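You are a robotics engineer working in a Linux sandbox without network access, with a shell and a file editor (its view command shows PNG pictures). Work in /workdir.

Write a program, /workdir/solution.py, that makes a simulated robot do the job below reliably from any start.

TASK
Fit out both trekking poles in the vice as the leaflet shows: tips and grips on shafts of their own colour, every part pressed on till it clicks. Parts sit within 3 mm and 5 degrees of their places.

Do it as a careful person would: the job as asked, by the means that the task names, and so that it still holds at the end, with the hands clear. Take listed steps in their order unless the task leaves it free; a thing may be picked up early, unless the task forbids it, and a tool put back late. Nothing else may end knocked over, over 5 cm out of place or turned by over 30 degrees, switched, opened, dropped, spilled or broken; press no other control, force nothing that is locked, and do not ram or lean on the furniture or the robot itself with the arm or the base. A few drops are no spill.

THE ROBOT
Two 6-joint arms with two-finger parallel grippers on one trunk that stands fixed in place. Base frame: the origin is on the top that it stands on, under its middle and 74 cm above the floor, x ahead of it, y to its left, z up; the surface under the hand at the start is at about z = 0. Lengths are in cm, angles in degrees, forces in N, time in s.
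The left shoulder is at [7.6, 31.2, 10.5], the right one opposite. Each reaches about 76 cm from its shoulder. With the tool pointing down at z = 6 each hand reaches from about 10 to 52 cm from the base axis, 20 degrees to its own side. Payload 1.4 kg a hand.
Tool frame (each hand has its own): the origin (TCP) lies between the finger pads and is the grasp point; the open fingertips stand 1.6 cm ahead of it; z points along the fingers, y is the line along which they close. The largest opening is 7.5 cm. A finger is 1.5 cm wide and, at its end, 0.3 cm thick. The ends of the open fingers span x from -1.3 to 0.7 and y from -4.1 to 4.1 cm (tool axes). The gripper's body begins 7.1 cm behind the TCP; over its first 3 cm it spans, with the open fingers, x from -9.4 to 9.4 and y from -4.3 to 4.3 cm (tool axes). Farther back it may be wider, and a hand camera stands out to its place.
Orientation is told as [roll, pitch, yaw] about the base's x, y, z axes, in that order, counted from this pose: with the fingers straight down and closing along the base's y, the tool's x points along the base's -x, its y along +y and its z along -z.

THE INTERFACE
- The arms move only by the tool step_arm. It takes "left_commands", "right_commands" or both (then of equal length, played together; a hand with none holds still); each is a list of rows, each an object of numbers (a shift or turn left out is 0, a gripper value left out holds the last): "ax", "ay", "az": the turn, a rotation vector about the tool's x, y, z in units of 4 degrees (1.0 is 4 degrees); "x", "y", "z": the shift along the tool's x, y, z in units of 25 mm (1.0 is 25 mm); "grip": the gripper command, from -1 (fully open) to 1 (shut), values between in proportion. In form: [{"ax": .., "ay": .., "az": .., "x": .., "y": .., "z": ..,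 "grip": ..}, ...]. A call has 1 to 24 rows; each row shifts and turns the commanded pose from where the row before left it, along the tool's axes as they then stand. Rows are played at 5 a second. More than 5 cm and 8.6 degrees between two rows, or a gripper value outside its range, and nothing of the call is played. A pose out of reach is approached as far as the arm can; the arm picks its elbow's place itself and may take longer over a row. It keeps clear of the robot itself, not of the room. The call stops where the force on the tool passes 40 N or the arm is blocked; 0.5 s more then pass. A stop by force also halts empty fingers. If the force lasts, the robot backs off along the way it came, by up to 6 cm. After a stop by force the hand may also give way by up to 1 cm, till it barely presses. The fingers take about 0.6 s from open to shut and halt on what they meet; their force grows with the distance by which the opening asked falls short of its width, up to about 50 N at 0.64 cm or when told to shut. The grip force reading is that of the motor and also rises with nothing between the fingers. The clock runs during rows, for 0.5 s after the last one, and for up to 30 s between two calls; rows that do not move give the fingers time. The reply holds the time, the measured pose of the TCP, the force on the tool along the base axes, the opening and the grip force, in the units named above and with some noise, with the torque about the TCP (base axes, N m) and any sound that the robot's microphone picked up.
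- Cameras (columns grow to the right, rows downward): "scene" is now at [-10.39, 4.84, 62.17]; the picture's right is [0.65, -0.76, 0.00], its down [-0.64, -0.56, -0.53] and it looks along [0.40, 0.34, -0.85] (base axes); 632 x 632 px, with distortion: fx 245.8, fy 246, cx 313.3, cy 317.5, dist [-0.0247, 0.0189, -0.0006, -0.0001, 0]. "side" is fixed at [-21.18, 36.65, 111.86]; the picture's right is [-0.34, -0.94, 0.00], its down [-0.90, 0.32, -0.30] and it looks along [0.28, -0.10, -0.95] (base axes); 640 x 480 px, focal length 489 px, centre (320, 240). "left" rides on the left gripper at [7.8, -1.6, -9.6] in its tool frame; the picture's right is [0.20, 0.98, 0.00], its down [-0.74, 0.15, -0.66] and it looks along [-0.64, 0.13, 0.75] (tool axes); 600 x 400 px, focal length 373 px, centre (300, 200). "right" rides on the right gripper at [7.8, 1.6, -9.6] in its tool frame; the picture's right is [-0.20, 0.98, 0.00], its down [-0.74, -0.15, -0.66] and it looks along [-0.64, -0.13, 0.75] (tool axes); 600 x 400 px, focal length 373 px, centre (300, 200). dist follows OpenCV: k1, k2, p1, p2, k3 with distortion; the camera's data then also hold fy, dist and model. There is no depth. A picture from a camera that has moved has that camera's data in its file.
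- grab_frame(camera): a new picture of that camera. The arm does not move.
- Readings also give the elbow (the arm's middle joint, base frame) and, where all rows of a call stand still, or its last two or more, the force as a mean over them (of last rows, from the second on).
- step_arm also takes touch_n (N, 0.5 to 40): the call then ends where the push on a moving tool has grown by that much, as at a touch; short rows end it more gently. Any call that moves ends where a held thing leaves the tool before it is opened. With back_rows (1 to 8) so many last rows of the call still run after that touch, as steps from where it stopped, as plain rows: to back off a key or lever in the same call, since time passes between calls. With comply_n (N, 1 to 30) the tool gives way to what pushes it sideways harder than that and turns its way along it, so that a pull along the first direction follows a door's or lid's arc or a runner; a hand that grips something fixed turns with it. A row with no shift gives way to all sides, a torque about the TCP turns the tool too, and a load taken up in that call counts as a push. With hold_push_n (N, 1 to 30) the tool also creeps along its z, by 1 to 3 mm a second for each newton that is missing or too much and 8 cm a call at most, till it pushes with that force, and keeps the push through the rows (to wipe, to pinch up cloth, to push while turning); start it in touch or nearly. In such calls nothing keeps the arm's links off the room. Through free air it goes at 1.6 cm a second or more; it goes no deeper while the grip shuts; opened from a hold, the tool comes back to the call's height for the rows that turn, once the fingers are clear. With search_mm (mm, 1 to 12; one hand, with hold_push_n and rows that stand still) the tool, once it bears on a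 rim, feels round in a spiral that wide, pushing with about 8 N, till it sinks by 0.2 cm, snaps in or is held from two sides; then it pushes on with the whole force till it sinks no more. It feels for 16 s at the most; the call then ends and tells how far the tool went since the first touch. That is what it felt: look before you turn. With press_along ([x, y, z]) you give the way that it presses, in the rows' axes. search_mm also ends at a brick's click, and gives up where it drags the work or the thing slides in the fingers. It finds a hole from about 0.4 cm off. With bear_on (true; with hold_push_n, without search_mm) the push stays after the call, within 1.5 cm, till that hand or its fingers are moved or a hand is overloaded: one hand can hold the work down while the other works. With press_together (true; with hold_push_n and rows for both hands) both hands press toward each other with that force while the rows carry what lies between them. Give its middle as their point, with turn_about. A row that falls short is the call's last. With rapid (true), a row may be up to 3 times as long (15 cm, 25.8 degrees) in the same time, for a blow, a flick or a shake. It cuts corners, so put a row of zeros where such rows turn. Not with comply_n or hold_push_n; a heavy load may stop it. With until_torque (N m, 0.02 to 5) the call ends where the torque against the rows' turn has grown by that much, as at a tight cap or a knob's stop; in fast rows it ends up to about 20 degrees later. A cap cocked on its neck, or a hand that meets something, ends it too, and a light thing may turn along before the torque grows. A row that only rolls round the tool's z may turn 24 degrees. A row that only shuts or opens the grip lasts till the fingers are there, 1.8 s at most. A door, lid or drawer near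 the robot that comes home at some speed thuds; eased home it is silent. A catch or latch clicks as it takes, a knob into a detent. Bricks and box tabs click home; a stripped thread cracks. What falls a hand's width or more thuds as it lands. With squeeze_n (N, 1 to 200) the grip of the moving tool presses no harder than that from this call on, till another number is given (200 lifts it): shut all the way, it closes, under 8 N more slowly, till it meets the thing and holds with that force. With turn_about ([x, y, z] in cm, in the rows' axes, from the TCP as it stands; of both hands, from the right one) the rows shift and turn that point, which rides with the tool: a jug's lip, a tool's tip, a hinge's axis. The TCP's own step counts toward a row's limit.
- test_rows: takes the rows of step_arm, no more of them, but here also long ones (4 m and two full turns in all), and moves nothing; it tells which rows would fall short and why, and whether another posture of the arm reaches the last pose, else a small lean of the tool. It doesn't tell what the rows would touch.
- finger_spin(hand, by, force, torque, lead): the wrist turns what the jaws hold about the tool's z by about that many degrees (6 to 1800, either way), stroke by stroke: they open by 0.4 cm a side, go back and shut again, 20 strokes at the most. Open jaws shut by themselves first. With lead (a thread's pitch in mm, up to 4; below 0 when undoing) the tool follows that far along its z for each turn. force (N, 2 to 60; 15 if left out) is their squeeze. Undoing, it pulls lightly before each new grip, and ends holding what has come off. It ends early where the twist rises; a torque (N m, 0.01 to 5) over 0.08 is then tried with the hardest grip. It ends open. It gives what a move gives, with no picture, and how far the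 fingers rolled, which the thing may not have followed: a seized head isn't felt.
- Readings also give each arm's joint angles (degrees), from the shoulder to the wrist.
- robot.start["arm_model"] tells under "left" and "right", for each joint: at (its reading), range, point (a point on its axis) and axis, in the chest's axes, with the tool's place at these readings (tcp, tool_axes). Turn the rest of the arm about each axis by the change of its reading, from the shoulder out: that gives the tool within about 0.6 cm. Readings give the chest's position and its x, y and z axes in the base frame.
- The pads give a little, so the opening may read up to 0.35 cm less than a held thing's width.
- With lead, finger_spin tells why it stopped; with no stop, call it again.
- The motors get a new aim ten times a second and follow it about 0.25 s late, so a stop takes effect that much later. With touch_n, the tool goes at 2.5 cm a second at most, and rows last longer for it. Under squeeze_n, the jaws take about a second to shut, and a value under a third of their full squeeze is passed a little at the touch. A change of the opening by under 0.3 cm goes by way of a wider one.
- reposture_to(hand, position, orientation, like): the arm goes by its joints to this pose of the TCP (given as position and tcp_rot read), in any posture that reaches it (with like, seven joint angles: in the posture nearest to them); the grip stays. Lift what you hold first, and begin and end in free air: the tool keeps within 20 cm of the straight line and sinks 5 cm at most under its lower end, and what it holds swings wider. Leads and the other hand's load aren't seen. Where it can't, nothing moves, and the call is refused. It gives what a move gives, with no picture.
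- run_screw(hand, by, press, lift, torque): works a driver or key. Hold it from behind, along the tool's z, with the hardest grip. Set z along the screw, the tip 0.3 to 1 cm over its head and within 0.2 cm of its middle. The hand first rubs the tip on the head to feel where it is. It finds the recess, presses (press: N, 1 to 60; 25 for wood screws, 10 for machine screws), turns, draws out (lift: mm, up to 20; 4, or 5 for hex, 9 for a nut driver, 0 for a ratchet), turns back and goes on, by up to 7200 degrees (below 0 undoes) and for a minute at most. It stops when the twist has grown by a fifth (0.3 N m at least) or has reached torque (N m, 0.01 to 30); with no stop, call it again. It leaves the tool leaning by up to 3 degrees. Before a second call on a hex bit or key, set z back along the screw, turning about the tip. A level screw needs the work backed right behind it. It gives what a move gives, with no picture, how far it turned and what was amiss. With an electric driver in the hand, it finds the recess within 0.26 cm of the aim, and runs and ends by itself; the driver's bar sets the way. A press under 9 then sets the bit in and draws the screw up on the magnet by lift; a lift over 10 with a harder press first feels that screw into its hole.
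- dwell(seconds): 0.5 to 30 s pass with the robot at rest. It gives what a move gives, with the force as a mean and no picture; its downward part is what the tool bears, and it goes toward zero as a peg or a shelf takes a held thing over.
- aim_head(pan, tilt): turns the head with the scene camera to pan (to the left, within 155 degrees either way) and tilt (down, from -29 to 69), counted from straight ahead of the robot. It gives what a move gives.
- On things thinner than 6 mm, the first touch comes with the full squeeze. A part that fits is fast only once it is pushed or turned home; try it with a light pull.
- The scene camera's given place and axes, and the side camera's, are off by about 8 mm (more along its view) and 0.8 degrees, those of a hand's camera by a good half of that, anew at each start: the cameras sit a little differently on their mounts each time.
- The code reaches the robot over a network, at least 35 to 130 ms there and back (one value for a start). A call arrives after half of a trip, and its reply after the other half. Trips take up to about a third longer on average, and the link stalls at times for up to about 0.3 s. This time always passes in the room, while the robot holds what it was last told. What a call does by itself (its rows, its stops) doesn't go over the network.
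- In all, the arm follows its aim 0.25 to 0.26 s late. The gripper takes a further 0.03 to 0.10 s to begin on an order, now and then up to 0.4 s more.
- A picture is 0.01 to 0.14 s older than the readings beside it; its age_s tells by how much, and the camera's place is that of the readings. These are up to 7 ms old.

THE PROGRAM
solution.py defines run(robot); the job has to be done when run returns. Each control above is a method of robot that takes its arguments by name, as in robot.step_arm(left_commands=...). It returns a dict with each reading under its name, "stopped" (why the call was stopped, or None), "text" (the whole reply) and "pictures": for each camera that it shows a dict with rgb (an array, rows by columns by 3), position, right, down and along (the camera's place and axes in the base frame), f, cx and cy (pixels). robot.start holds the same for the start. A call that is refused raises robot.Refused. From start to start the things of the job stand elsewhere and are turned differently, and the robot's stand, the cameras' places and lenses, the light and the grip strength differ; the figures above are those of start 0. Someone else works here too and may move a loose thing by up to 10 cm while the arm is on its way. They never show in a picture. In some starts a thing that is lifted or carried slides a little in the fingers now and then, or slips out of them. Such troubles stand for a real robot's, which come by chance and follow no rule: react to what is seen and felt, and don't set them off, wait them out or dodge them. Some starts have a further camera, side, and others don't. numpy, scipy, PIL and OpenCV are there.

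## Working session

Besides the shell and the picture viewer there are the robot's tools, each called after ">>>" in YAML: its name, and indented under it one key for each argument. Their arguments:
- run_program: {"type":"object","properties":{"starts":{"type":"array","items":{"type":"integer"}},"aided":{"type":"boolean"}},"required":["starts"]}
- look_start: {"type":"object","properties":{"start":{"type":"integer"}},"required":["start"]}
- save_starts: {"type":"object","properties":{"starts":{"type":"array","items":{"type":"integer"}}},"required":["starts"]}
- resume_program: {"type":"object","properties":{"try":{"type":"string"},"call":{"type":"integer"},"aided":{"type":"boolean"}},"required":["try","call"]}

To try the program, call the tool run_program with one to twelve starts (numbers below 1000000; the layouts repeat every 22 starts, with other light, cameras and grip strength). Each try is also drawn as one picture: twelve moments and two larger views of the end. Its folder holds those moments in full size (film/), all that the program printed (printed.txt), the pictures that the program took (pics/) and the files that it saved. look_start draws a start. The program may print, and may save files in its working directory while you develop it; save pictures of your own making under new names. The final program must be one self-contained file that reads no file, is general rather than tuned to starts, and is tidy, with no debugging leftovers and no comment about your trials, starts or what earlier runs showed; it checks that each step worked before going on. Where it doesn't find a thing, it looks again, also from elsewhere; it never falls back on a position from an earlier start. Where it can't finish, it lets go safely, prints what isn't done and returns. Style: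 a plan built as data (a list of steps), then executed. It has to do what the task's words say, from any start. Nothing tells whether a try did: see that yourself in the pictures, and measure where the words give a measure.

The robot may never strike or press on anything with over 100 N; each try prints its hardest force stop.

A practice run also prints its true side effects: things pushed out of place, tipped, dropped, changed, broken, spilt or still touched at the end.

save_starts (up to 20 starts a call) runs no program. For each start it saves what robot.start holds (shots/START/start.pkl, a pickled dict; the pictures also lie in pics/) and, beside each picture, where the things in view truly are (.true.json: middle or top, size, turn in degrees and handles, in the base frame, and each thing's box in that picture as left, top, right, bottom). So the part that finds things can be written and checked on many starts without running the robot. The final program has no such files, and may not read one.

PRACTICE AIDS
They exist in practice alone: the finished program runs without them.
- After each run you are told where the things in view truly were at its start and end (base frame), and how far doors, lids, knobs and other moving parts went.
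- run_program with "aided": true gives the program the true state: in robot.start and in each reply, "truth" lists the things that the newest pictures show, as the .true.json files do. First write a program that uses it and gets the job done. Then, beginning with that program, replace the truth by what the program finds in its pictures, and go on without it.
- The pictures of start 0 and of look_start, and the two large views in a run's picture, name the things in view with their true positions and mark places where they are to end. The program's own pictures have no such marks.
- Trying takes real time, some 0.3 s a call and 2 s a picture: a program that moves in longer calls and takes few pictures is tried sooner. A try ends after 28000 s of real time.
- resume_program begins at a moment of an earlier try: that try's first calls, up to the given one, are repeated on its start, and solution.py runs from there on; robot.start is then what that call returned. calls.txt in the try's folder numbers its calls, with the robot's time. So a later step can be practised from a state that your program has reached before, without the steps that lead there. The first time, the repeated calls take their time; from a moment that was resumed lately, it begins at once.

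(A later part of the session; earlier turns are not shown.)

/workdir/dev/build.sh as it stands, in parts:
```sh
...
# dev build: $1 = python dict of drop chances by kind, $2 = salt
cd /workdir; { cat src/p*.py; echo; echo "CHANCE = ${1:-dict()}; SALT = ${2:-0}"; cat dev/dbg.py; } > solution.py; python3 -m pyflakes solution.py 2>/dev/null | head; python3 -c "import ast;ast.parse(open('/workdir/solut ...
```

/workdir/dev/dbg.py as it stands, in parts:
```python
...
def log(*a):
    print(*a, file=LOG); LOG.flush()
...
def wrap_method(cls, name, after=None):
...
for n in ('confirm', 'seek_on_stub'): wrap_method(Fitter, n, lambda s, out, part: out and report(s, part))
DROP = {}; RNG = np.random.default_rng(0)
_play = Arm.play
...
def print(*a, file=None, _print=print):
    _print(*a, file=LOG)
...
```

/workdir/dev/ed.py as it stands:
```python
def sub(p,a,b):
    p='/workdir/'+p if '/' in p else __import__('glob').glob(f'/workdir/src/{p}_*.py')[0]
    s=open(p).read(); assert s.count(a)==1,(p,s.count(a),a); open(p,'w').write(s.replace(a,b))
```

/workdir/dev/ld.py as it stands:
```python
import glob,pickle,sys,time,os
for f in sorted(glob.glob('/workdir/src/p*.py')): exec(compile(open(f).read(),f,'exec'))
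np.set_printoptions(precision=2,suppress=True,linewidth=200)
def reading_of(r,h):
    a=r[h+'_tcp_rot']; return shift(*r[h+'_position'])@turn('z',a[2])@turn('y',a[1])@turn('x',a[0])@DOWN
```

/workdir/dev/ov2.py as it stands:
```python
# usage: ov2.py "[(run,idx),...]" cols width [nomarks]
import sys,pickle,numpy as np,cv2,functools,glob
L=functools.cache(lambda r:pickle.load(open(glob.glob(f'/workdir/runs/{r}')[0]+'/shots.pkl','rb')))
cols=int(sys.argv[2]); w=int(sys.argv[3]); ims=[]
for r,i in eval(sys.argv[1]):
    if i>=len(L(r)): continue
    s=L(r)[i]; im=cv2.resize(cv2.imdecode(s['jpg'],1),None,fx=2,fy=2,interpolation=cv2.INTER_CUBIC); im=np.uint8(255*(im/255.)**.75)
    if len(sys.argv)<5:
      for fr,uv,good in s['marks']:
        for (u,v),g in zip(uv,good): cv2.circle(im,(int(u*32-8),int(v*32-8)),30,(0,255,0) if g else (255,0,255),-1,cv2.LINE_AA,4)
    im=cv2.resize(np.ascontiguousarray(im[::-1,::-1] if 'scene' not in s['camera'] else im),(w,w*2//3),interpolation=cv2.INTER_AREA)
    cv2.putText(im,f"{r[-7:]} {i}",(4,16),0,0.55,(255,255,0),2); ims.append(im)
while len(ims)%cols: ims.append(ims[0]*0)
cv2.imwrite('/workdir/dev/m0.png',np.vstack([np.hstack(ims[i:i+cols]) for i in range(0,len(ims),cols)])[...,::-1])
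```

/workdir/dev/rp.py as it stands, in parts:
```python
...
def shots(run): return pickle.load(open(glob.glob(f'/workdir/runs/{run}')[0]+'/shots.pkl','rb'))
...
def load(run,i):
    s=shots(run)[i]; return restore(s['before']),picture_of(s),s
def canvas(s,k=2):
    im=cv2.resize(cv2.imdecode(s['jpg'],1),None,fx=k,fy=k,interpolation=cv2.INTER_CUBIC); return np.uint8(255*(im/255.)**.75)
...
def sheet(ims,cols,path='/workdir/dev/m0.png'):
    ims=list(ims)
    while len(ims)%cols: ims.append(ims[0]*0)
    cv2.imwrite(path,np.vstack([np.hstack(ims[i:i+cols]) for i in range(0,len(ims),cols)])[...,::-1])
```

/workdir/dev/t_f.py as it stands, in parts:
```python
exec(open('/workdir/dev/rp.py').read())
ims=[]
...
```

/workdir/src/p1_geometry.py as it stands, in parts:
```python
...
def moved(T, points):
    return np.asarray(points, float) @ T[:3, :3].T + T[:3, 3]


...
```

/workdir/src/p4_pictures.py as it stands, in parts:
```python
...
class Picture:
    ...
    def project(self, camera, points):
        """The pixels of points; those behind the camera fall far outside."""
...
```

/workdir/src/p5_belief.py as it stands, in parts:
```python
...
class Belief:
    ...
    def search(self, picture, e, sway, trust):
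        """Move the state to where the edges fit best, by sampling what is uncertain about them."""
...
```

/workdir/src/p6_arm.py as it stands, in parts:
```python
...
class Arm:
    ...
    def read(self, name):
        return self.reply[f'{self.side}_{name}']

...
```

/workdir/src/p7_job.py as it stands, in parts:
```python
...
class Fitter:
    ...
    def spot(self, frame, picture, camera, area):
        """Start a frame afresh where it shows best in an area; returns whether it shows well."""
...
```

```bash
cd /workdir && cat > dev/sum.sh <<'E'
#!/bin/bash
# short story of a run: everything but the single calls and fits
grep -vE '^  #|^route|^    pic[0-9]+ |^press|^measure|refused|^TROUBLE|^take|^recover|^mount|^confirm|^seek|^lose' $1/log.txt | sed -E 's/ +/ /g; s/array//g' | uniq | cut -c1-${2:-150}
E
dev/sum.sh runs/015_start15 | head -70
```

```text
DROPS {'red tip': 0, 'blue tip': 2, 'red basket': 2, 'blue basket': 3, 'blue grip': 3, 'red cap': 2, 'blue cap': 3}
spot vice True [ 17. -18.]
spot leaflet True [ 41. -29.5]
spot red True [25. 16.]
spot blue True [ 5.5 -51. ]
choose red tip left aim 0 lean -0 hold 2.9 twist -105
INJECTED DROP at row 3
 BELIEF red tip [22.89 14.14 5.55] foot 1.98 tilt 5.2 TRUE ([21.7, 13.9, 4.6], 1, [1.0, 8.3])
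MOVED left peg board [ 23.1 16.7 -98. ] [ 23. 16.3 -97. ] call 44
red tip: the arm was stopped: stopped in row 2 (left hand): the force on the tool changed by as much as was asked; the commanded pose now lies on the 
 BELIEF red tip [16.36 -3.7 9.86] foot 6.28 tilt 0.3 TRUE ([16.1, -3.5, 9.4], 2, [5.7, 13.1])
choose blue tip right aim 0 lean -0 hold 2.9 twist -112
choose blue tip right aim 0 lean -0 hold 2.9 twist -105
 BELIEF blue tip [ 3.15 -47.12 7.43] foot 3.85 tilt 0.2 TRUE ([3.2, -46.4, 7.5], 0, [3.9, 11.1])
INJECTED DROP at row 12
blue tip: it has slipped out of the fingers
examine blue tip 17
patches [([ 26.27, -38.96, 0. ])]
examine blue tip 12.16
patches [([ 26.33, -38.71, 0. ])]
 BELIEF blue tip [ 26.89 -38.41 0.78] foot 1.19 tilt 96.7 TRUE ([26.7, -38.2, 0.8], 96, [-1.1, 2.8])
choose blue tip right aim 2 lean -110 hold 3.3 twist -116
 BELIEF blue tip [ 27.08 -38.24 3.73] foot 4.00 tilt 94.4 TRUE ([26.7, -38.1, 3.6], 96, [1.6, 5.5])
set_down blue tip
 BELIEF blue tip [ 24.02 -49.99 0.73] foot 1.15 tilt 96.8 TRUE ([24.1, -49.8, 0.8], 96, [-1.1, 2.8])
 BELIEF blue tip [ 24.01 -50.05 0.7 ] foot 1.13 tilt 96.9 TRUE ([24.1, -49.8, 0.8], 96, [-1.1, 2.8])
choose blue tip right aim 1 lean -55 hold 5.8 twist -26
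 BELIEF blue tip [ 24.05 -50.09 3.84] foot 4.23 tilt 96.3 TRUE ([24.1, -49.8, 3.8], 96, [1.9, 5.8])
set_down blue tip
blue tip: a pose is out of reach
set_down blue tip
 BELIEF blue tip [ 6.28 -10.94 0.81] foot 1.24 tilt 97.0 TRUE ([6.3, -11.3, 0.8], 96, [-1.1, 2.8])
 BELIEF blue tip [ 6.32 -10.97 0.79] foot 1.19 tilt 96.4 TRUE ([6.3, -11.3, 0.8], 96, [-1.1, 2.8])
choose blue tip right aim 1 lean -60 hold 5.8 twist -26
 BELIEF blue tip [ 6.16 -10.84 3.75] foot 4.15 tilt 96.5 TRUE ([6.3, -11.1, 3.7], 96, [1.8, 5.6])
set_down blue tip
 BELIEF blue tip [ 24.05 -38.07 3.53] foot -0.05 tilt 0.1 TRUE ([23.9, -37.8, 3.6], 0, [0.0, 7.2])
 BELIEF blue tip [ 23.98 -38.03 3.52] foot -0.06 tilt 0.3 TRUE ([23.9, -37.8, 3.6], 0, [0.0, 7.2])
choose blue tip right aim 0 lean -0 hold 3.0 twist -7
 BELIEF blue tip [ 24.13 -37.9 6.54] foot 2.96 tilt 1.2 TRUE ([24.1, -37.8, 6.6], 1, [3.0, 10.2])
 BELIEF blue tip [ 16.02 -21.35 9.37] foot 5.79 tilt 0.4 TRUE ([16.0, -21.5, 9.4], 0, [5.8, 13.0])
choose red basket left aim 0 lean -0 hold 2.1 twist 70
choose red basket left aim 0 lean 5 hold 2.1 twist 84
 BELIEF red basket [27.92 18.64 4.86] foot 4.06 tilt 0.8 TRUE ([27.8, 18.7, 4.8], 1, [4.0, 5.7])
INJECTED DROP at row 2
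red basket: it has slipped out of the fingers
examine red basket 17
patches [([26.48, 20.17, 1. ])]
examine red basket 9.999999999999996
patches [([26.51, 20.14, 1. ])]
 BELIEF red basket [26.05 19.9 1.96] foot 2.76 tilt 175.6 TRUE ([25.7, 19.9, 1.8], 0, [1.0, 2.6])
choose red basket left aim 2 lean -135 hold -0.1 twist 28
 BELIEF red basket [25.85 19.96 5.23] foot 6.03 tilt 179.1 TRUE ([25.6, 20.0, 4.9], 2, [4.0, 5.8])
set_down red basket
 BELIEF red basket [30.08 1.12 4.2 ] foot 4.06 tilt 80.1 TRUE ([32.4, 3.6, 0.8], 180, [0.0, 1.6])
examine red basket 17
patches [([33.53, 4.32, -0. ]), ([16.74, 1.58, 0.92])]
examine red basket 8.999999999999996
patches [([33.52, 4.58, 0. ])]
 BELIEF red basket [32.58 3.8 1.18] foot 1.98 tilt 176.1 TRUE ([32.4, 3.6, 0.8], 180, [0.0, 1.6])
choose red basket left aim 2 lean -135 hold -0.1 twist 84
 BELIEF red basket [32.92 3.54 3.72] foot 4.52 tilt 179.6 TRUE ([32.5, 3.5, 3.6], 178, [2.8, 4.5])
set_down red basket
 BELIEF red basket [30.42 1.07 3.93] foot 3.79 tilt 80.0 TRUE ([33.3, 2.4, 0.8], 0, [0.0, 1.6])
examine red basket 17
patches [([33.65, 2.82, 0. ]), ([16.87, 1.61, 0.92])]
examine red basket 9.0
patches [([33.65, 3.07, 0. ])]
 BELIEF red basket [33.63 2.4 1.22] foot 2.02 tilt 177.3 TRUE ([33.3, 2.4, 0.8], 0, [0.0, 1.6])
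choose red basket left aim 2 lean -135 hold -0.1 twist -91
```

```bash
cd /workdir && cat > dev/sum.sh <<'E'
#!/bin/bash
# short story of a run from each trouble on: everything but the single calls and fits
python3 - "$@" <<'P'
import sys,re
on=False;last=None;w=int(sys.argv[2]) if len(sys.argv)>2 else 130;pic=''
for l in open(sys.argv[1]+'/log.txt'):
    m=re.match(r'    pic(\d+)',l)
    if m: pic=m.group(1)
    if re.match(r'  #|route|    pic\d+ |press|measure|  refused|TROUBLE|take|recover|mount|confirm|seek|lose|examine|spot.*True|set_down',l): continue
    l=re.sub(r' +',' ',l.replace('array','').replace('BELIEF','B').replace('TRUE','T')).strip()
    l=re.sub(r'\[ ','[',l); l=re.sub(r'foot -?\d+\.\d+ ','',l); l=re.sub(r', \[[-\d\., ]*\]\)$',')',l)
    if re.match(r'(red|blue) \w+:|INJ',l): on=True
    if l.startswith('HOME'): 
        on=False; continue
    if (on or not re.match(r'B |choose',l)) and l!=last: print(pic,l[:w])
    last=l
P
E
python3 - <<'E'
exec(open('dev/ed.py').read())
sub('dev/dbg.py',"DROP = {}; RNG","wrap_method(Fitter, 'fit_out', lambda s, out, part: log('HOME', part))\nDROP = {}; RNG")
E
for s in 19 21; do dev/sum.sh runs/015_start$s | awk '/INJ|: /{c=7} c-->0' | head -70; done
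```

```text
 DROPS {'blue tip': 2, 'blue basket': 2, 'blue foot': 1, 'red grip': 1, 'red cap': 2, 'blue cap': 3}
19 INJECTED DROP at row 0
22 holds_fast blue tip
22 blue tip: it did not click
26 B blue tip [15.83 18.87 9.64] tilt 0.1 T ([16.1, 18.4, 9.4], 2)
27 choose red basket left aim 0 lean 0 hold 2.1 twist -14
28 choose red basket left aim 0 lean 5 hold 2.1 twist -7
33 B red basket [9.16 56.28 4.67] tilt 0.8 T ([8.7, 55.7, 4.6], 0)
36 B red basket [16.23 36.74 7.9 ] tilt 0.4 T ([16.0, 36.5, 7.9], 1)
37 choose blue basket left aim 0 lean 5 hold 2.1 twist 0
44 INJECTED DROP at row 2
44 blue basket: it has slipped out of the fingers
47 patches [([30.34, -27.93, 0. ])]
55 patches [([31.21, -28.11, 0. ])]
56 B blue basket [30.83 -28.29 1. ] tilt 1.4 T ([31.1, -28.3, 0.8], 0)
56 choose blue basket right aim 0 lean 30 hold 1.9 twist 0
61 B blue basket [30.83 -28.21 4.04] tilt 0.3 T ([31.1, -28.2, 3.8], 0)
65 B blue basket [16.27 18.31 7.81] tilt 0.2 T ([16.0, 18.5, 7.8], 1)
81 INJECTED DROP at row 0
81 blue foot: it has slipped out of the fingers
84 patches [([21.23, -10.5 , 1. ]), ([15.67, 3.88, 2.17]), ([14.97, -8.88, 2.9 ])]
86 patches [([21.42, -10.54, 1. ]), ([14.21, 3.65, 1.99])]
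87 B blue foot [20.29 -11.49 2.88] tilt 1.5 T ([20.3, -11.6, 2.8], 0)
87 choose blue foot left aim 0 lean 20 hold 3.1 twist -0
92 B blue foot [20.16 -11.4 5.62] tilt 1.7 T ([20.3, -11.5, 5.6], 0)
97 B blue foot [16.31 18.52 12.33] tilt 0.7 T ([16.2, 18.3, 12.4], 2)
103 INJECTED DROP at row 0
103 MOVED left peg board [5.1 51.7 -76. ] [10.7 49.3 -84. ] call 391
104 red grip: the arm was stopped: stopped in row 3 (left hand): the force on the tool changed by as much as was asked; the commanded 
110 red grip: the arm was stopped: stopped in row 2 (left hand): the force on the tool changed by as much as was asked; the commanded 
115 Could not fit the red grip: the arm was stopped: stopped in row 2 (left hand): the force on the tool changed by as much as was ask
115 While giving up: the arm was stopped: stopped in row 4 (left hand): the force on the tool passed its limit at 44 N (the readings a
115 Not done: fit the red grip, fit the blue grip, fit the red cap, fit the blue cap, take the hands clear
115 real time 1050.6461670398712
 DROPS {'blue tip': 1, 'blue foot': 2, 'red grip': 3, 'blue grip': 3, 'red cap': 2}
24 INJECTED DROP at row 1
24 blue tip: it has slipped out of the fingers
27 patches [([5.48, -46.19, 1. ])]
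29 patches [([5.54, -44.68, 1. ])]
30 B blue tip [5.69 -44.45 4.65] tilt 0.8 T ([5.6, -44.9, 4.6], 0)
30 choose blue tip right aim 0 lean -5 hold 3.0 twist -28
35 B blue tip [5.89 -44.5 7.39] tilt 0.4 T ([5.8, -45.1, 7.3], 1)
38 B blue tip [16.29 -21.03 9.34] tilt 0.2 T ([16.1, -21.6, 9.4], 2)
77 blue foot: it has slipped out of the fingers
77 blue foot: the arm was stopped: stopped in row 2 (right hand): the held thing left the tool; the commanded pose is now the measure
80 patches [([4.4, -51.9, 1. ]), ([0.73, -46.87, 2.95])]
82 patches [([4.63, -51.73, 1. ]), ([0.6 , -47.02, 2.97])]
83 B blue foot [4.88 -50.92 2.78] tilt 0.2 T ([4.9, -51.5, 2.8], 0)
83 choose blue foot right aim 0 lean 25 hold 3.0 twist 35
88 INJECTED DROP at row 2
89 B blue foot [4.78 -51.28 2.79] tilt 1.9 T ([4.8, -51.6, 2.9], 8)
89 blue foot: it has slipped out of the fingers
92 patches [([3.75, -53.01, 1. ]), ([0.31, -46.95, 2.98])]
94 patches [([3.77, -52.88, 1. ]), ([0.47, -47.19, 2.99])]
95 B blue foot [3.84 -52.97 2.12] tilt 81.7 T ([3.9, -53.5, 2.2], 82)
95 choose blue foot right aim 1 lean 50 hold 3.3 twist -48
99 B blue foot [3.94 -53.08 4.9 ] tilt 82.2 T ([3.9, -53.6, 5.0], 82)
100 B blue foot [30.13 -55.41 1.77] tilt 0.1 T ([30.0, -55.8, 1.8], 0)
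121 INJECTED DROP at row 0
124 B red grip [16.3 -12.11 10.35] tilt 0.5 T ([16.0, -12.5, 10.5], 0)
125 choose blue grip right aim 0 lean 15 hold 6.6 twist -21
130 B blue grip [12.2 -43.97 9.66] tilt 0.8 T ([12.2, -44.4, 9.7], 1)
131 INJECTED DROP at row 0
132 blue grip: a pose is out of reach
132 B blue grip [16.08 -29.97 10.39] tilt 1.3 T ([16.0, -30.5, 10.5], 0)
133 choose red cap right aim 0 lean 15 hold 2.0 twist -21
139 B red cap [20.54 10.12 4.82] tilt 1.2 T ([20.1, 9.4, 4.9], 0)
139 INJECTED DROP at row 6
139 red cap: it has slipped out of the fingers
141 patches []
141 overview
142 patches [([48.43, 9.01, 0. ])]
144 patches []
146 patches [([46.9 , 7.34, 0. ])]
148 patches [([47.15, 7.34, -0. ])]
157 red cap: it did not click
160 holds_fast red cap
160 red cap: it did not click
161 B red cap [9.52 10.46 1.18] tilt 0.9 T ([8.3, 10.5, 1.0], 180)
162 B red cap [9. 11. 1.47] tilt 1.6 T ([8.3, 10.5, 1.0], 180)
162 choose red cap right aim 0 lean 40 hold 1.8 twist 14
168 B red cap [9.03 10.98 4.4 ] tilt 0.3 T ([8.3, 10.4, 4.0], 179)
172 holds_fast red cap
172 red cap: it did not click
176 holds_fast red cap
176 red cap: it did not click
177 B red cap [29.89 -55.82 1.09] tilt 0.5 T ([29.4, -55.5, 1.0], 180)
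178 B red cap [29.88 -55.38 1.17] tilt 1.2 T ([29.4, -55.5, 1.0], 180)
178 choose red cap right aim 0 lean 15 hold 2.0 twist -0
183 B red cap [29.55 -55.43 4.4 ] tilt 2.6 T ([29.4, -55.6, 3.9], 179)
185 holds_fast red cap
185 red cap: it did not click
188 holds_fast red cap
188 red cap: it did not click
189 B red cap [9.73 7.42 1.46] tilt 0.0 T ([9.1, 6.9, 1.0], 180)
190 B red cap [9.7 7.56 1.49] tilt 1.9 T ([9.1, 6.9, 1.0], 180)
190 choose red cap right aim 0 lean 25 hold 1.9 twist 7
194 B red cap [9.56 7.67 4.38] tilt 1.8 T ([9.0, 7.1, 3.9], 180)
198 holds_fast red cap
198 red cap: it did not click
200 holds_fast red cap
200 red cap: it did not click
200 Could not fit the red cap: it did not click.
200 While giving up: the arm was stopped: stopped in row 7 (right hand): the force on the tool passed its limit at 52 N (the readings 
```

```bash
cd /workdir && awk '/take red grip/{f=1} f' runs/015_start19/log.txt | grep -vE '^route|^TROUBLE' | sed -E 's/ +/ /g; s/the commanded pose.*//; s/the force on the tool//' | sed -n '16,75p' | cut -c1-150; echo ...; tail -22 runs/015_start19/log.txt | grep -vE '^route|^TROUBLE' | sed -E 's/ +/ /g; s/the commanded pose.*//' | cut -c1-150;  python3 dev/ov2.py "[('015_start19',i) for i in (103,104,105,107,110,115)]" 3 500
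```

```text
 pic102 red [ 0.06 -0.01 0.01 0. 0.05 -0.05] ok 0.98 n=330 
 #385 t=634 L 1 rows grip 1.00 [ 9.44 50.19 8.28] F [-0.7 -0.9 0. ] w 3.05 50.5 
 #386 t=636 L 7 rows [ 9.6 50.12 11.25] F [-0.6 0.2 -2.2] w 3.05 50.7 
 pic103 part [-0.05 0.02 -0.08 -0.09 -0.03 0. ] ok 0.99 n=154 
 pic103 red [-0.04 -0.04 0. 0.01 0.01 0.06] ok 0.93 n=69 
 BELIEF red grip [11.7 50.31 9.93] foot 3.98 tilt 0.4 TRUE ([11.2, 50.1, 9.9], 0, [4.0, 15.9])
mount red grip
INJECTED DROP at row 0
 #390 t=642 L 1 rows grip 1.00 [ 9.61 50.34 13.65] F [ 0.2 -0.5 0.2] w 3.09 51.1 
MOVED left peg board [ 5.1 51.7 -76. ] [ 10.7 49.3 -84. ] call 391
 #391 t=646 L 17 rows [18.57 27.02 19.12] F [ 0.5 1.2 -1. ] w 3.09 51.1 
 #392 t=648 L 4 rows [17.41 26.87 16.22] F [ 2.7 -1.3 2. ] w 3.09 50.7 
 pic104 part [0. 0. 0. 0. 0. 0.] FAILED 0.14 n=159 
 pic104 part [0. 0. 0. 0. 0. 0.] FAILED 0.14 n=159 
 pic104 part [0. 0. 0. 0. 0. 0.] FAILED 0.14 n=159 
 pic104 part [0. 0. 0. 0. 0. 0.] FAILED 0.14 n=159 
 pic104 vice [ 0.17 -0.04 -0.02 -0.07 -0.16 -0.25] ok 0.57 n=261 {'blue foot': 0.3, 'red thick stub': 0.3, 'vice bar': 0.0}
 #394 t=653 L 3 rows {'touch_n': 15} [17.38 26.95 15.79] F [-1. 1.3 2.8] w 3.09 50.8 {'stopped': "stopped in row 3 (left hand):  changed by as much as
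red grip: the arm was stopped: stopped in row 3 (left hand):  changed by as much as was asked; 
recover red grip
 #395 t=655 L 7 rows [17.33 26.93 18.22] F [-0.1 -0.8 -2. ] w 3.09 51.2 
mount red grip
 #397 t=657 L 4 rows [17.05 26.92 16.3 ] F [ 2.2 -1.2 2.3] w 3.09 50.9 
 pic105 part [0. 0. 0. 0. 0. 0.] FAILED 0.18 n=159 
 pic105 part [0. 0. 0. 0. 0. 0.] FAILED 0.18 n=159 
 pic105 part [0. 0. 0. 0. 0. 0.] FAILED 0.18 n=159 
 pic105 part [0. 0. 0. 0. 0. 0.] FAILED 0.18 n=159 
 pic105 vice [ 0.22 0.07 -0.02 -0.1 -0.36 0.31] ok 0.80 n=271 
 #399 t=663 L 3 rows {'touch_n': 15} [17.21 26.85 15.81] F [-0.6 1.8 2.5] w 3.09 51.0 {'stopped': "stopped in row 3 (left hand):  changed by as much a
red grip: the arm was stopped: stopped in row 3 (left hand):  changed by as much as was asked; 
recover red grip
 #400 t=665 L 7 rows [17.05 26.82 18.22] F [-0.6 -0.5 -2.3] w 3.09 50.8 
mount red grip
 #402 t=667 L 4 rows [16.91 26.85 16.28] F [ 2.5 -0.6 1.7] w 3.09 51.1 
 pic106 part [0. 0. 0. 0. 0. 0.] FAILED 0.16 n=159 
 pic106 part [0. 0. 0. 0. 0. 0.] FAILED 0.16 n=159 
 pic106 part [0. 0. 0. 0. 0. 0.] FAILED 0.16 n=159 
 pic106 part [0. 0. 0. 0. 0. 0.] FAILED 0.16 n=159 
 pic106 vice [-0.02 -0.02 -0.01 -0.07 -0.34 0.12] ok 0.82 n=294 {'vice bar': 0.0}
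 #404 t=673 L 3 rows {'touch_n': 15} [17.11 26.98 15.59] F [-0.4 1.4 1.9] w 3.09 51.0 {'stopped': "stopped in row 3 (left hand):  changed by as much a
red grip: the arm was stopped: stopped in row 3 (left hand):  changed by as much as was asked; 
recover red grip
 #405 t=675 L 7 rows [16.75 27. 18.02] F [ 0.5 0.1 -0.9] w 3.09 51.1 
mount red grip
 #407 t=677 L 4 rows [16.88 27.04 16.25] F [ 2.5 -1. 1.7] w 3.09 51.1 
 pic107 part [0. 0. 0. 0. 0. 0.] FAILED 0.14 n=159 
 pic107 part [0. 0. 0. 0. 0. 0.] FAILED 0.14 n=159 
 pic107 part [0. 0. 0. 0. 0. 0.] FAILED 0.14 n=159 
 pic107 part [0. 0. 0. 0. 0. 0.] FAILED 0.14 n=159 
 pic107 vice [-0.1 -0. -0.07 0. -0.22 -0.15] ok 0.84 n=302 {'vice bar': 0.0}
 #409 t=683 L 3 rows {'touch_n': 15} [16.98 27.03 15.57] F [0. 0.6 2.8] w 3.09 50.7 {'stopped': "stopped in row 3 (left hand):  changed by as much as 
red grip: the arm was stopped: stopped in row 3 (left hand):  changed by as much as was asked; 
recover red grip
 #410 t=685 L 7 rows [16.77 27.11 17.96] F [-0.1 -1.2 -2.3] w 3.09 51.2 
mount red grip
 #412 t=687 L 3 rows [16.8 27.03 16.2 ] F [1.8 0.7 0.1] w 3.09 51.0 
 pic108 part [0. 0. 0. 0. 0. 0.] FAILED 0.19 n=159 
 pic108 part [0. 0. 0. 0. 0. 0.] FAILED 0.19 n=159 
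 pic108 part [0. 0. 0. 0. 0. 0.] FAILED 0.19 n=159 
 pic108 part [0. 0. 0. 0. 0. 0.] FAILED 0.19 n=159 
...
 #447 t=751 L 4 rows [16.35 27.43 16.12] F [1.7 0.1 0.3] w 3.09 50.6 
 pic115 part [0. 0. 0. 0. 0. 0.] FAILED 0.17 n=159 
 pic115 part [0. 0. 0. 0. 0. 0.] FAILED 0.17 n=159 
 pic115 part [0. 0. 0. 0. 0. 0.] FAILED 0.17 n=159 
 pic115 part [0. 0. 0. 0. 0. 0.] FAILED 0.17 n=159 
 pic115 vice [-0.02 -0.02 -0.01 0. -0.2 -0.03] ok 0.83 n=328 {'vice bar': 0.0}
 #449 t=755 L 2 rows {'touch_n': 15} [16.56 27.45 15.48] F [-0.5 0.8 2.1] w 3.09 50.6 {'stopped': "stopped in row 2 (left hand): the force on the tool
red grip: the arm was stopped: stopped in row 2 (left hand): the force on the tool changed by as much as was asked; 
Could not fit the red grip: the arm was stopped: stopped in row 2 (left hand): the force on the tool changed by as much as was asked; 
set_down red grip
 #451 t=760 L 17 rows [25.71 50.13 12.77] F [-1.5 -1.1 -0.8] w 3.09 51.0 
 #452 t=762 L 4 rows [26.43 50.2 12.3 ] F [-0.6 -1.1 5.2] w 3.09 51.0 {'stopped': 'stopped in row 4 (left hand): the force on the tool passed its limi
While giving up: the arm was stopped: stopped in row 4 (left hand): the force on the tool passed its limit at 44 N (the readings are from after the st
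 #453 t=765 L 9 rows [20.26 42.18 21.87] F [1.3 1.2 0.3] w 3.09 51.3 {'left hand out of reach, approached as far as the arm can': 'row 9 (row 9: joint
Not done: fit the red grip, fit the blue grip, fit the red cap, fit the blue cap, take the hands clear
real time 1050.6461670398712
```

View /workdir/dev/m0.png

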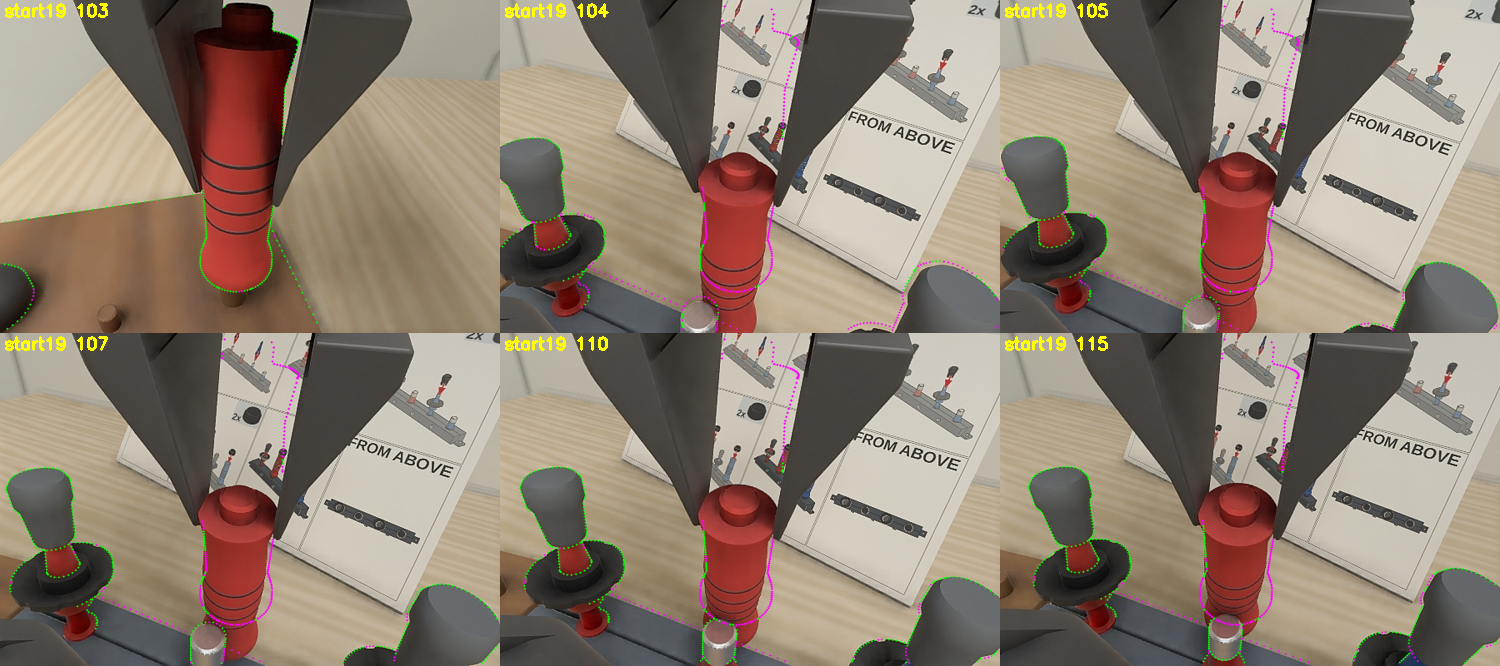

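```bash
cd /workdir && export OMP_NUM_THREADS=1 && cat >> dev/rp.py <<'E'
def true_of(s,name,near=None):
    kind=name.split()[1]; c=[t for t in s['truth'] or () if {'grip':'pole grip'}.get(kind,kind) in t['name']]
    return min(c,key=lambda t:np.linalg.norm(np.array(t['centre'])-near)) if c else None
def crop(im,c,r,k):
    c=(np.array(c)*k).astype(int); R=r*k; im=cv2.copyMakeBorder(im,4*R,4*R,4*R,4*R,0); c=c.clip(-3*R,np.array(im.shape[1::-1])-5*R)+4*R
    return np.ascontiguousarray(im[c[1]-R:c[1]+R,c[0]-R:c[0]+R][::-1,::-1])
def loose_shots(runs,kinds):
    """pictures in which a loose part was fitted from the base frame: (run, i, name, fitted pose)"""
    for run in runs:
        S=shots(run)
        for i,s in enumerate(S[:-1]):
            b=S[i+1]['before']; name=[n for n,(f,_) in b['things'].items() if f=='part']
            if name and name[0].split()[1] in kinds and b['rests']['part'][0]=='base' and any(m[0]=='part' for m in s['marks']):
                yield run,i,name[0],s['frames']['part']
E
cat > dev/t_look.py <<'E'
exec(open('/workdir/dev/rp.py').read())
ims=[]
for kinds in (['basket'],['cap']):
  last=None;n=0
  for run,i,name,T in loose_shots(['015_start15','015_start19','015_start21','015_start12'],kinds):
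    B,p,s=load(run,i); t=true_of(s,name,T[:3,3]); cam=s['frames'][p.camera]; mid=moved(T,B.things[name].shape.middle)
    d=np.linalg.norm(cam[:3,3]-mid)
    if d<15 or n>=14: continue
    n+=1
    im=crop(np.uint8(255*(canvas(s,3)/255.)**.7),p.project(cam,mid),int(373*3.2/d),3); im=cv2.resize(im,(250,250),interpolation=cv2.INTER_AREA)
    cv2.putText(im,f"{run[-2:]} {i} T{t['tilt']} el{math.degrees(math.asin((cam[2,3]-mid[2])/d)):.0f}",(4,16),0,.55,(255,255,0),2); ims.append(im)
sheet(ims,7)
E
python3 dev/t_look.py
```

```text
(no output)
```

View /workdir/dev/m0.png

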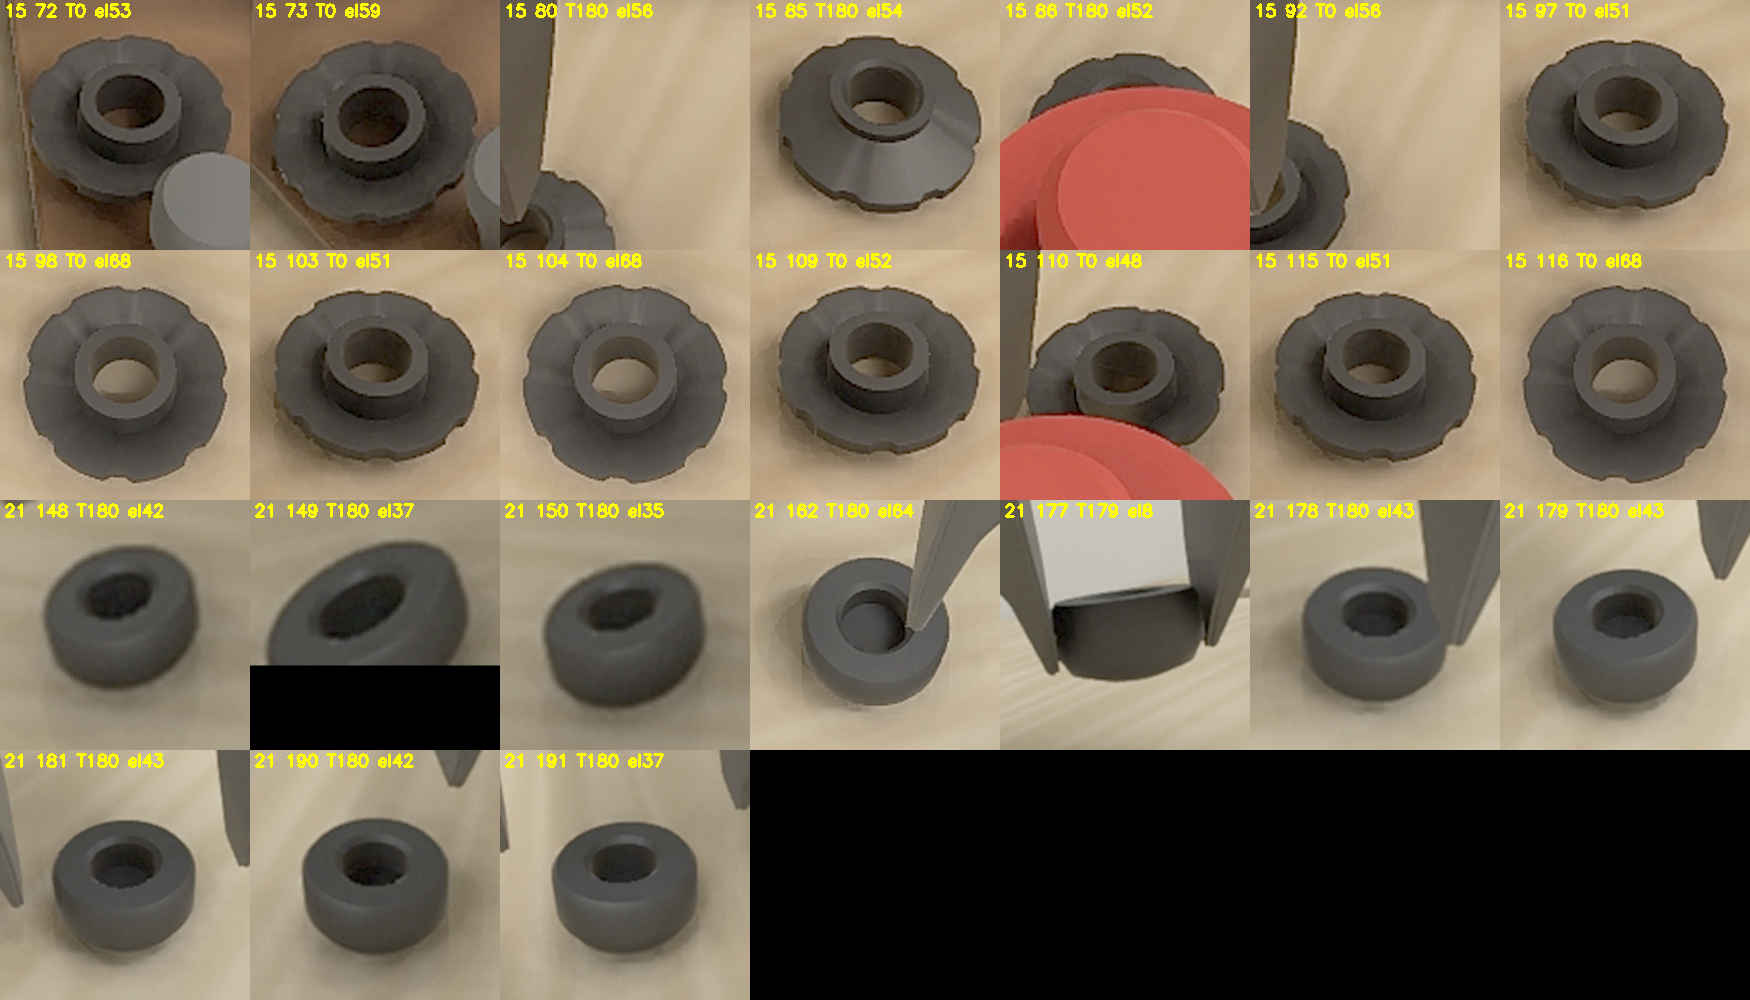

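```bash
cd /workdir && tail -22 runs/015_start21/log.txt | grep -vE '^TROUBLE' | sed -E 's/ +/ /g; s/the commanded pose.*//' | cut -c1-190; echo; grep -B8 -A12 'blue tip: a pose is out of reach' runs/015_start15/log.txt | sed -E 's/ +/ /g' | cut -c1-170;  dev/sum.sh runs/015_start12 | awk '/INJ|: /{c=7} c-->0' | head -50
```

```text
 #829 t=1263 R 4 rows [ 17.03 -10.88 14.63] F [3.6 7.6 2. ] w 3.45 53.8 
 #830 t=1264 R 4 rows [ 16.96 -10.83 14.39] F [4.3 6.6 2.4] w 3.45 53.9 
 #831 t=1266 R 4 rows [ 16.91 -10.8 14.16] F [4.6 6.1 0.8] w 3.45 54.3 
holds_fast red cap
 #832 t=1266 R 2 rows [ 16.91 -10.8 14.15] F [ 2.4 6.2 -1.7] w 3.45 54.0 
 #833 t=1272 R 24 rows {'touch_n': 18} [ 15.01 -14.18 18.64] F [-0.8 2. 1.5] w 3.45 53.8 {'heard': 'pop'}
red cap: it did not click
Could not fit the red cap: it did not click.
 refused: aches the last pose from here; it does with the tool turned by [-10.0, 10.0, 5.0] degrees about the base axes)
route [18.64 13. 4.53]
set_down red cap
route [18.64 13. 4.53]
 #836 t=1277 R 14 rows [ 14.42 -14.69 18.34] F [ 0. -2. 5.6] w 3.45 53.9 {'stopped': 'stopped in row 7 (right hand): the force on the tool passed its limit at 52 N (the readings are from aft
While giving up: the arm was stopped: stopped in row 7 (right hand): the force on the tool passed its limit at 52 N (the readings are from after the stop); 
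route [18.34 22. 22. ]
 #837 t=1279 R 6 rows [ 14.56 -13.97 21.84] F [ 0. -0.5 -0.6] w 3.45 54.6 {'stops so far': '1, the hardest at 52 N'}
 #838 t=1283 R 19 rows [ 24.79 -33.01 21.85] F [0. 0.6 2.4] w 3.45 54.2 {'stops so far': '1, the hardest at 52 N'}
Not done: fit the red cap, fit the blue cap, take the hands clear
real time 1838.0893483161926

route [4.85 8.84]
 #168 t=313 R 16 rows [ 23.04 -46.86 3.37] F [0.5 1.7 0.9] w 0.82 60.5 
 #169 t=317 R 16 rows [ 23.24 -53.99 8.65] F [ 1.1 0.4 -0.1] w 0.81 60.2 
 pic46 part [0. 0. 0. 0. 0. 0.] FAILED 0.15 n=48 
 pic46 part [0. 0. 0. 0. 0. 0.] FAILED 0.15 n=48 
 pic46 part [-0.2 -0. 0.04 0.27 -9.67 -0. ] ok 0.66 n=65 
 pic46 part [ -0.55 -0.01 -0.18 0.03 -14.65 -0. ] ok 0.78 n=54 
TROUBLE in set_down a pose is out of reach
blue tip: a pose is out of reach
recover blue tip
 #171 t=321 R 8 rows [ 23.23 -53.97 11.21] F [ 0.2 -0.7 -0.8] w 0.79 59.9 
route [11.21 16. 16. 5.44]
set_down blue tip
route [11.21 16. 16. 5.44]
 #173 t=327 R 11 rows [ 23.29 -53.96 15.9 ] F [-0.6 -1.6 -0.8] w 0.79 60.3 
 #174 t=332 R 24 rows [ 26.5 -20.65 16.77] F [0.4 0.2 0. ] w 0.79 59.8 
 #175 t=338 R 24 rows [ 4.5 -13.06 16. ] F [ 1.3 -0.3 -2.3] w 0.79 59.9 
 #176 t=340 R 7 rows [ 4.39 -13.05 5.73] F [-1. 0.3 1.1] w 0.79 59.9 
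 pic47 part [0. 0. 0. 0. 0. 0.] FAILED 0.68 n=53 
 pic47 part [-0.01 -0. -0.01 0.1 -0.21 0. ] ok 0.68 n=53 
 pic47 part [-0.14 -0.01 -0.22 0.05 -2.98 -0. ] ok 0.67 n=52 
 DROPS {'blue tip': 1, 'red grip': 2, 'blue grip': 2, 'blue cap': 0}
19 INJECTED DROP at row 0
19 MOVED right peg board [16.3 -11. -89. ] [16.9 -9.2 -94. ] call 78
24 B blue tip [15.93 18.57 9.58] tilt 0.1 T ([16.0, 18.5, 9.5], 1)
25 choose red basket left aim 0 lean -0 hold 2.1 twist -7
30 B red basket [11.73 60.6 4.69] tilt 1.0 T ([11.9, 60.5, 4.7], 1)
35 B red basket [15.94 36.54 7.93] tilt 0.2 T ([16.0, 36.5, 7.9], 1)
36 choose blue basket left aim 0 lean 5 hold 2.1 twist 7
74 INJECTED DROP at row 1
74 red grip: it has slipped out of the fingers
77 patches [([24.06, 16.95, 0. ])]
79 patches [([24.56, 16.21, -0. ])]
80 B red grip [23.26 15.88 1.69] tilt 91.0 T ([23.3, 16.0, 1.7], 91)
80 choose red grip left aim 2 lean 105 hold 5.3 twist -20
84 B red grip [23.17 15.91 4.48] tilt 90.6 T ([23.3, 16.1, 4.5], 91)
84 red grip: there is nowhere to put it
85 B red grip [29.65 55.96 1.72] tilt 91.1 T ([29.7, 55.9, 1.7], 91)
86 B red grip [29.48 55.82 1.68] tilt 90.8 T ([29.7, 55.9, 1.7], 91)
86 choose red grip left aim 1 lean -50 hold 6.6 twist 80
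90 B red grip [29.48 55.92 4.47] tilt 91.1 T ([29.8, 55.9, 4.5], 91)
91 B red grip [29.83 55.98 6.05] tilt 0.2 T ([29.9, 56.1, 6.0], 0)
91 red grip: there is no place to look from
92 B red grip [29.76 55.98 6. ] tilt 0.3 T ([29.9, 56.1, 6.0], 0)
92 choose red grip left aim 0 lean 10 hold 6.6 twist 0
98 B red grip [29.82 56.04 8.91] tilt 0.5 T ([29.9, 56.1, 8.9], 0)
100 B red grip [15.86 27.38 10.32] tilt 0.3 T ([16.0, 27.5, 10.5], 0)
101 choose blue grip left aim 0 lean -0 hold 6.7 twist -28
106 B blue grip [22.56 -6.65 9.91] tilt 0.7 T ([22.6, -6.6, 10.0], 1)
106 INJECTED DROP at row 1
106 blue grip: it has slipped out of the fingers
109 patches [([19.06, 0.9 , -0. ])]
111 patches [([19.09, 0.92, 0. ])]
112 B blue grip [17.73 1.12 1.67] tilt 91.4 T ([17.7, 1.3, 1.7], 91)
112 choose blue grip left aim 2 lean -75 hold 4.0 twist 51
117 B blue grip [17.76 0.91 4.39] tilt 91.0 T ([17.7, 1.1, 4.4], 91)
118 B blue grip [6.11 10.79 1.67] tilt 91.1 T ([6.1, 11.1, 1.7], 91)
150 INJECTED DROP at row 0
151 B blue cap [10.16 -8.32 2.3 ] tilt 0.2 T ([10.1, -8.3, 2.1], 0)
153 B blue cap [15.93 9.44 16.52] tilt 0.5 T ([16.0, 9.5, 16.5], 0)
154 Both poles are fitted out.
154 real time 1379.5932803153992
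```

```bash
cd /workdir && grep -B12 -A8 -m1 'blue foot: it has slipped' runs/015_start21/log.txt | grep -vE '^TROUBLE' | sed -E 's/ +/ /g; s/the commanded pose.*//' | cut -c1-200; grep -B6 -A3 -m1 'slipped' runs/013_start15/log.txt | sed -E 's/ +/ /g; s/the commanded pose.*//' | cut -c1-220; echo; grep -hE "pic[0-9]+ part .* ok " runs/01[345]*/log.txt | python3 -c "
import sys,re,numpy as np
A=np.array([re.search(r'\[(.*?)\]',l).group(1).split() for l in sys.stdin],float); print(len(A)); print(np.percentile(abs(A),[50,90,99],axis=0).round(2))"
```

```text
 #277 t=443 R 2 rows {'touch_n': 15} [ 5.87 -50.68 4.16] F [-0.4 -1. 1.9] w 4.3 0.0 
 pic76 blue [-0.01 -0. -0.02 -0.01 0. -0.04] ok 0.94 n=332 
 #279 t=445 R 1 rows grip 1.00 [ 5.87 -50.68 4.18] F [-0.2 1. 1.7] w 2.4 53.9 
 #280 t=447 R 6 rows [ 6.06 -50.68 7.06] F [-0.2 1. -0.9] w 2.4 54.3 
 pic77 part [-0.04 -0.02 0.03 0.03 -0.23 -0. ] ok 1.00 n=61 
 pic77 blue [-0.02 0.05 -0.01 0.01 -0.03 -0.1 ] ok 0.98 n=184 
 BELIEF blue foot [ 5.21 -50.69 5.68] foot 3.88 tilt 0.4 TRUE ([5.2, -51.0, 5.7], 1, [3.9, 7.5])
route [ 7.12 19. 17.44]
mount blue foot
route [ 7.12 19. 17.44]
 #283 t=451 R 8 rows [ 6.15 -50.71 18.72] F [ 0.2 0.1 -0.7] w 0.0 41.4 {'heard': 'thud'}
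blue foot: it has slipped out of the fingers
recover blue foot
lose blue foot
 #284 t=452 R 7 rows [ 6.18 -50.72 18.75] F [-0.7 1. -0.6] w 0.0 41.8 {'stopped': 'stopped in row 2 (right hand): the held thing left the tool; 
blue foot: the arm was stopped: stopped in row 2 (right hand): the held thing left the tool; 
recover blue foot
 #285 t=454 R 7 rows [ 6.26 -50.83 21.59] F [ 0.6 1. -1.2] w 0.0 41.4 
take blue foot

1047
[[ 0.02  0.    0.02  0.07  0.17  0.  ]
 [ 0.15  0.09  0.14  0.54  1.14  0.08]
 [ 2.27  1.79  0.7  13.49 19.2   1.36]]
```

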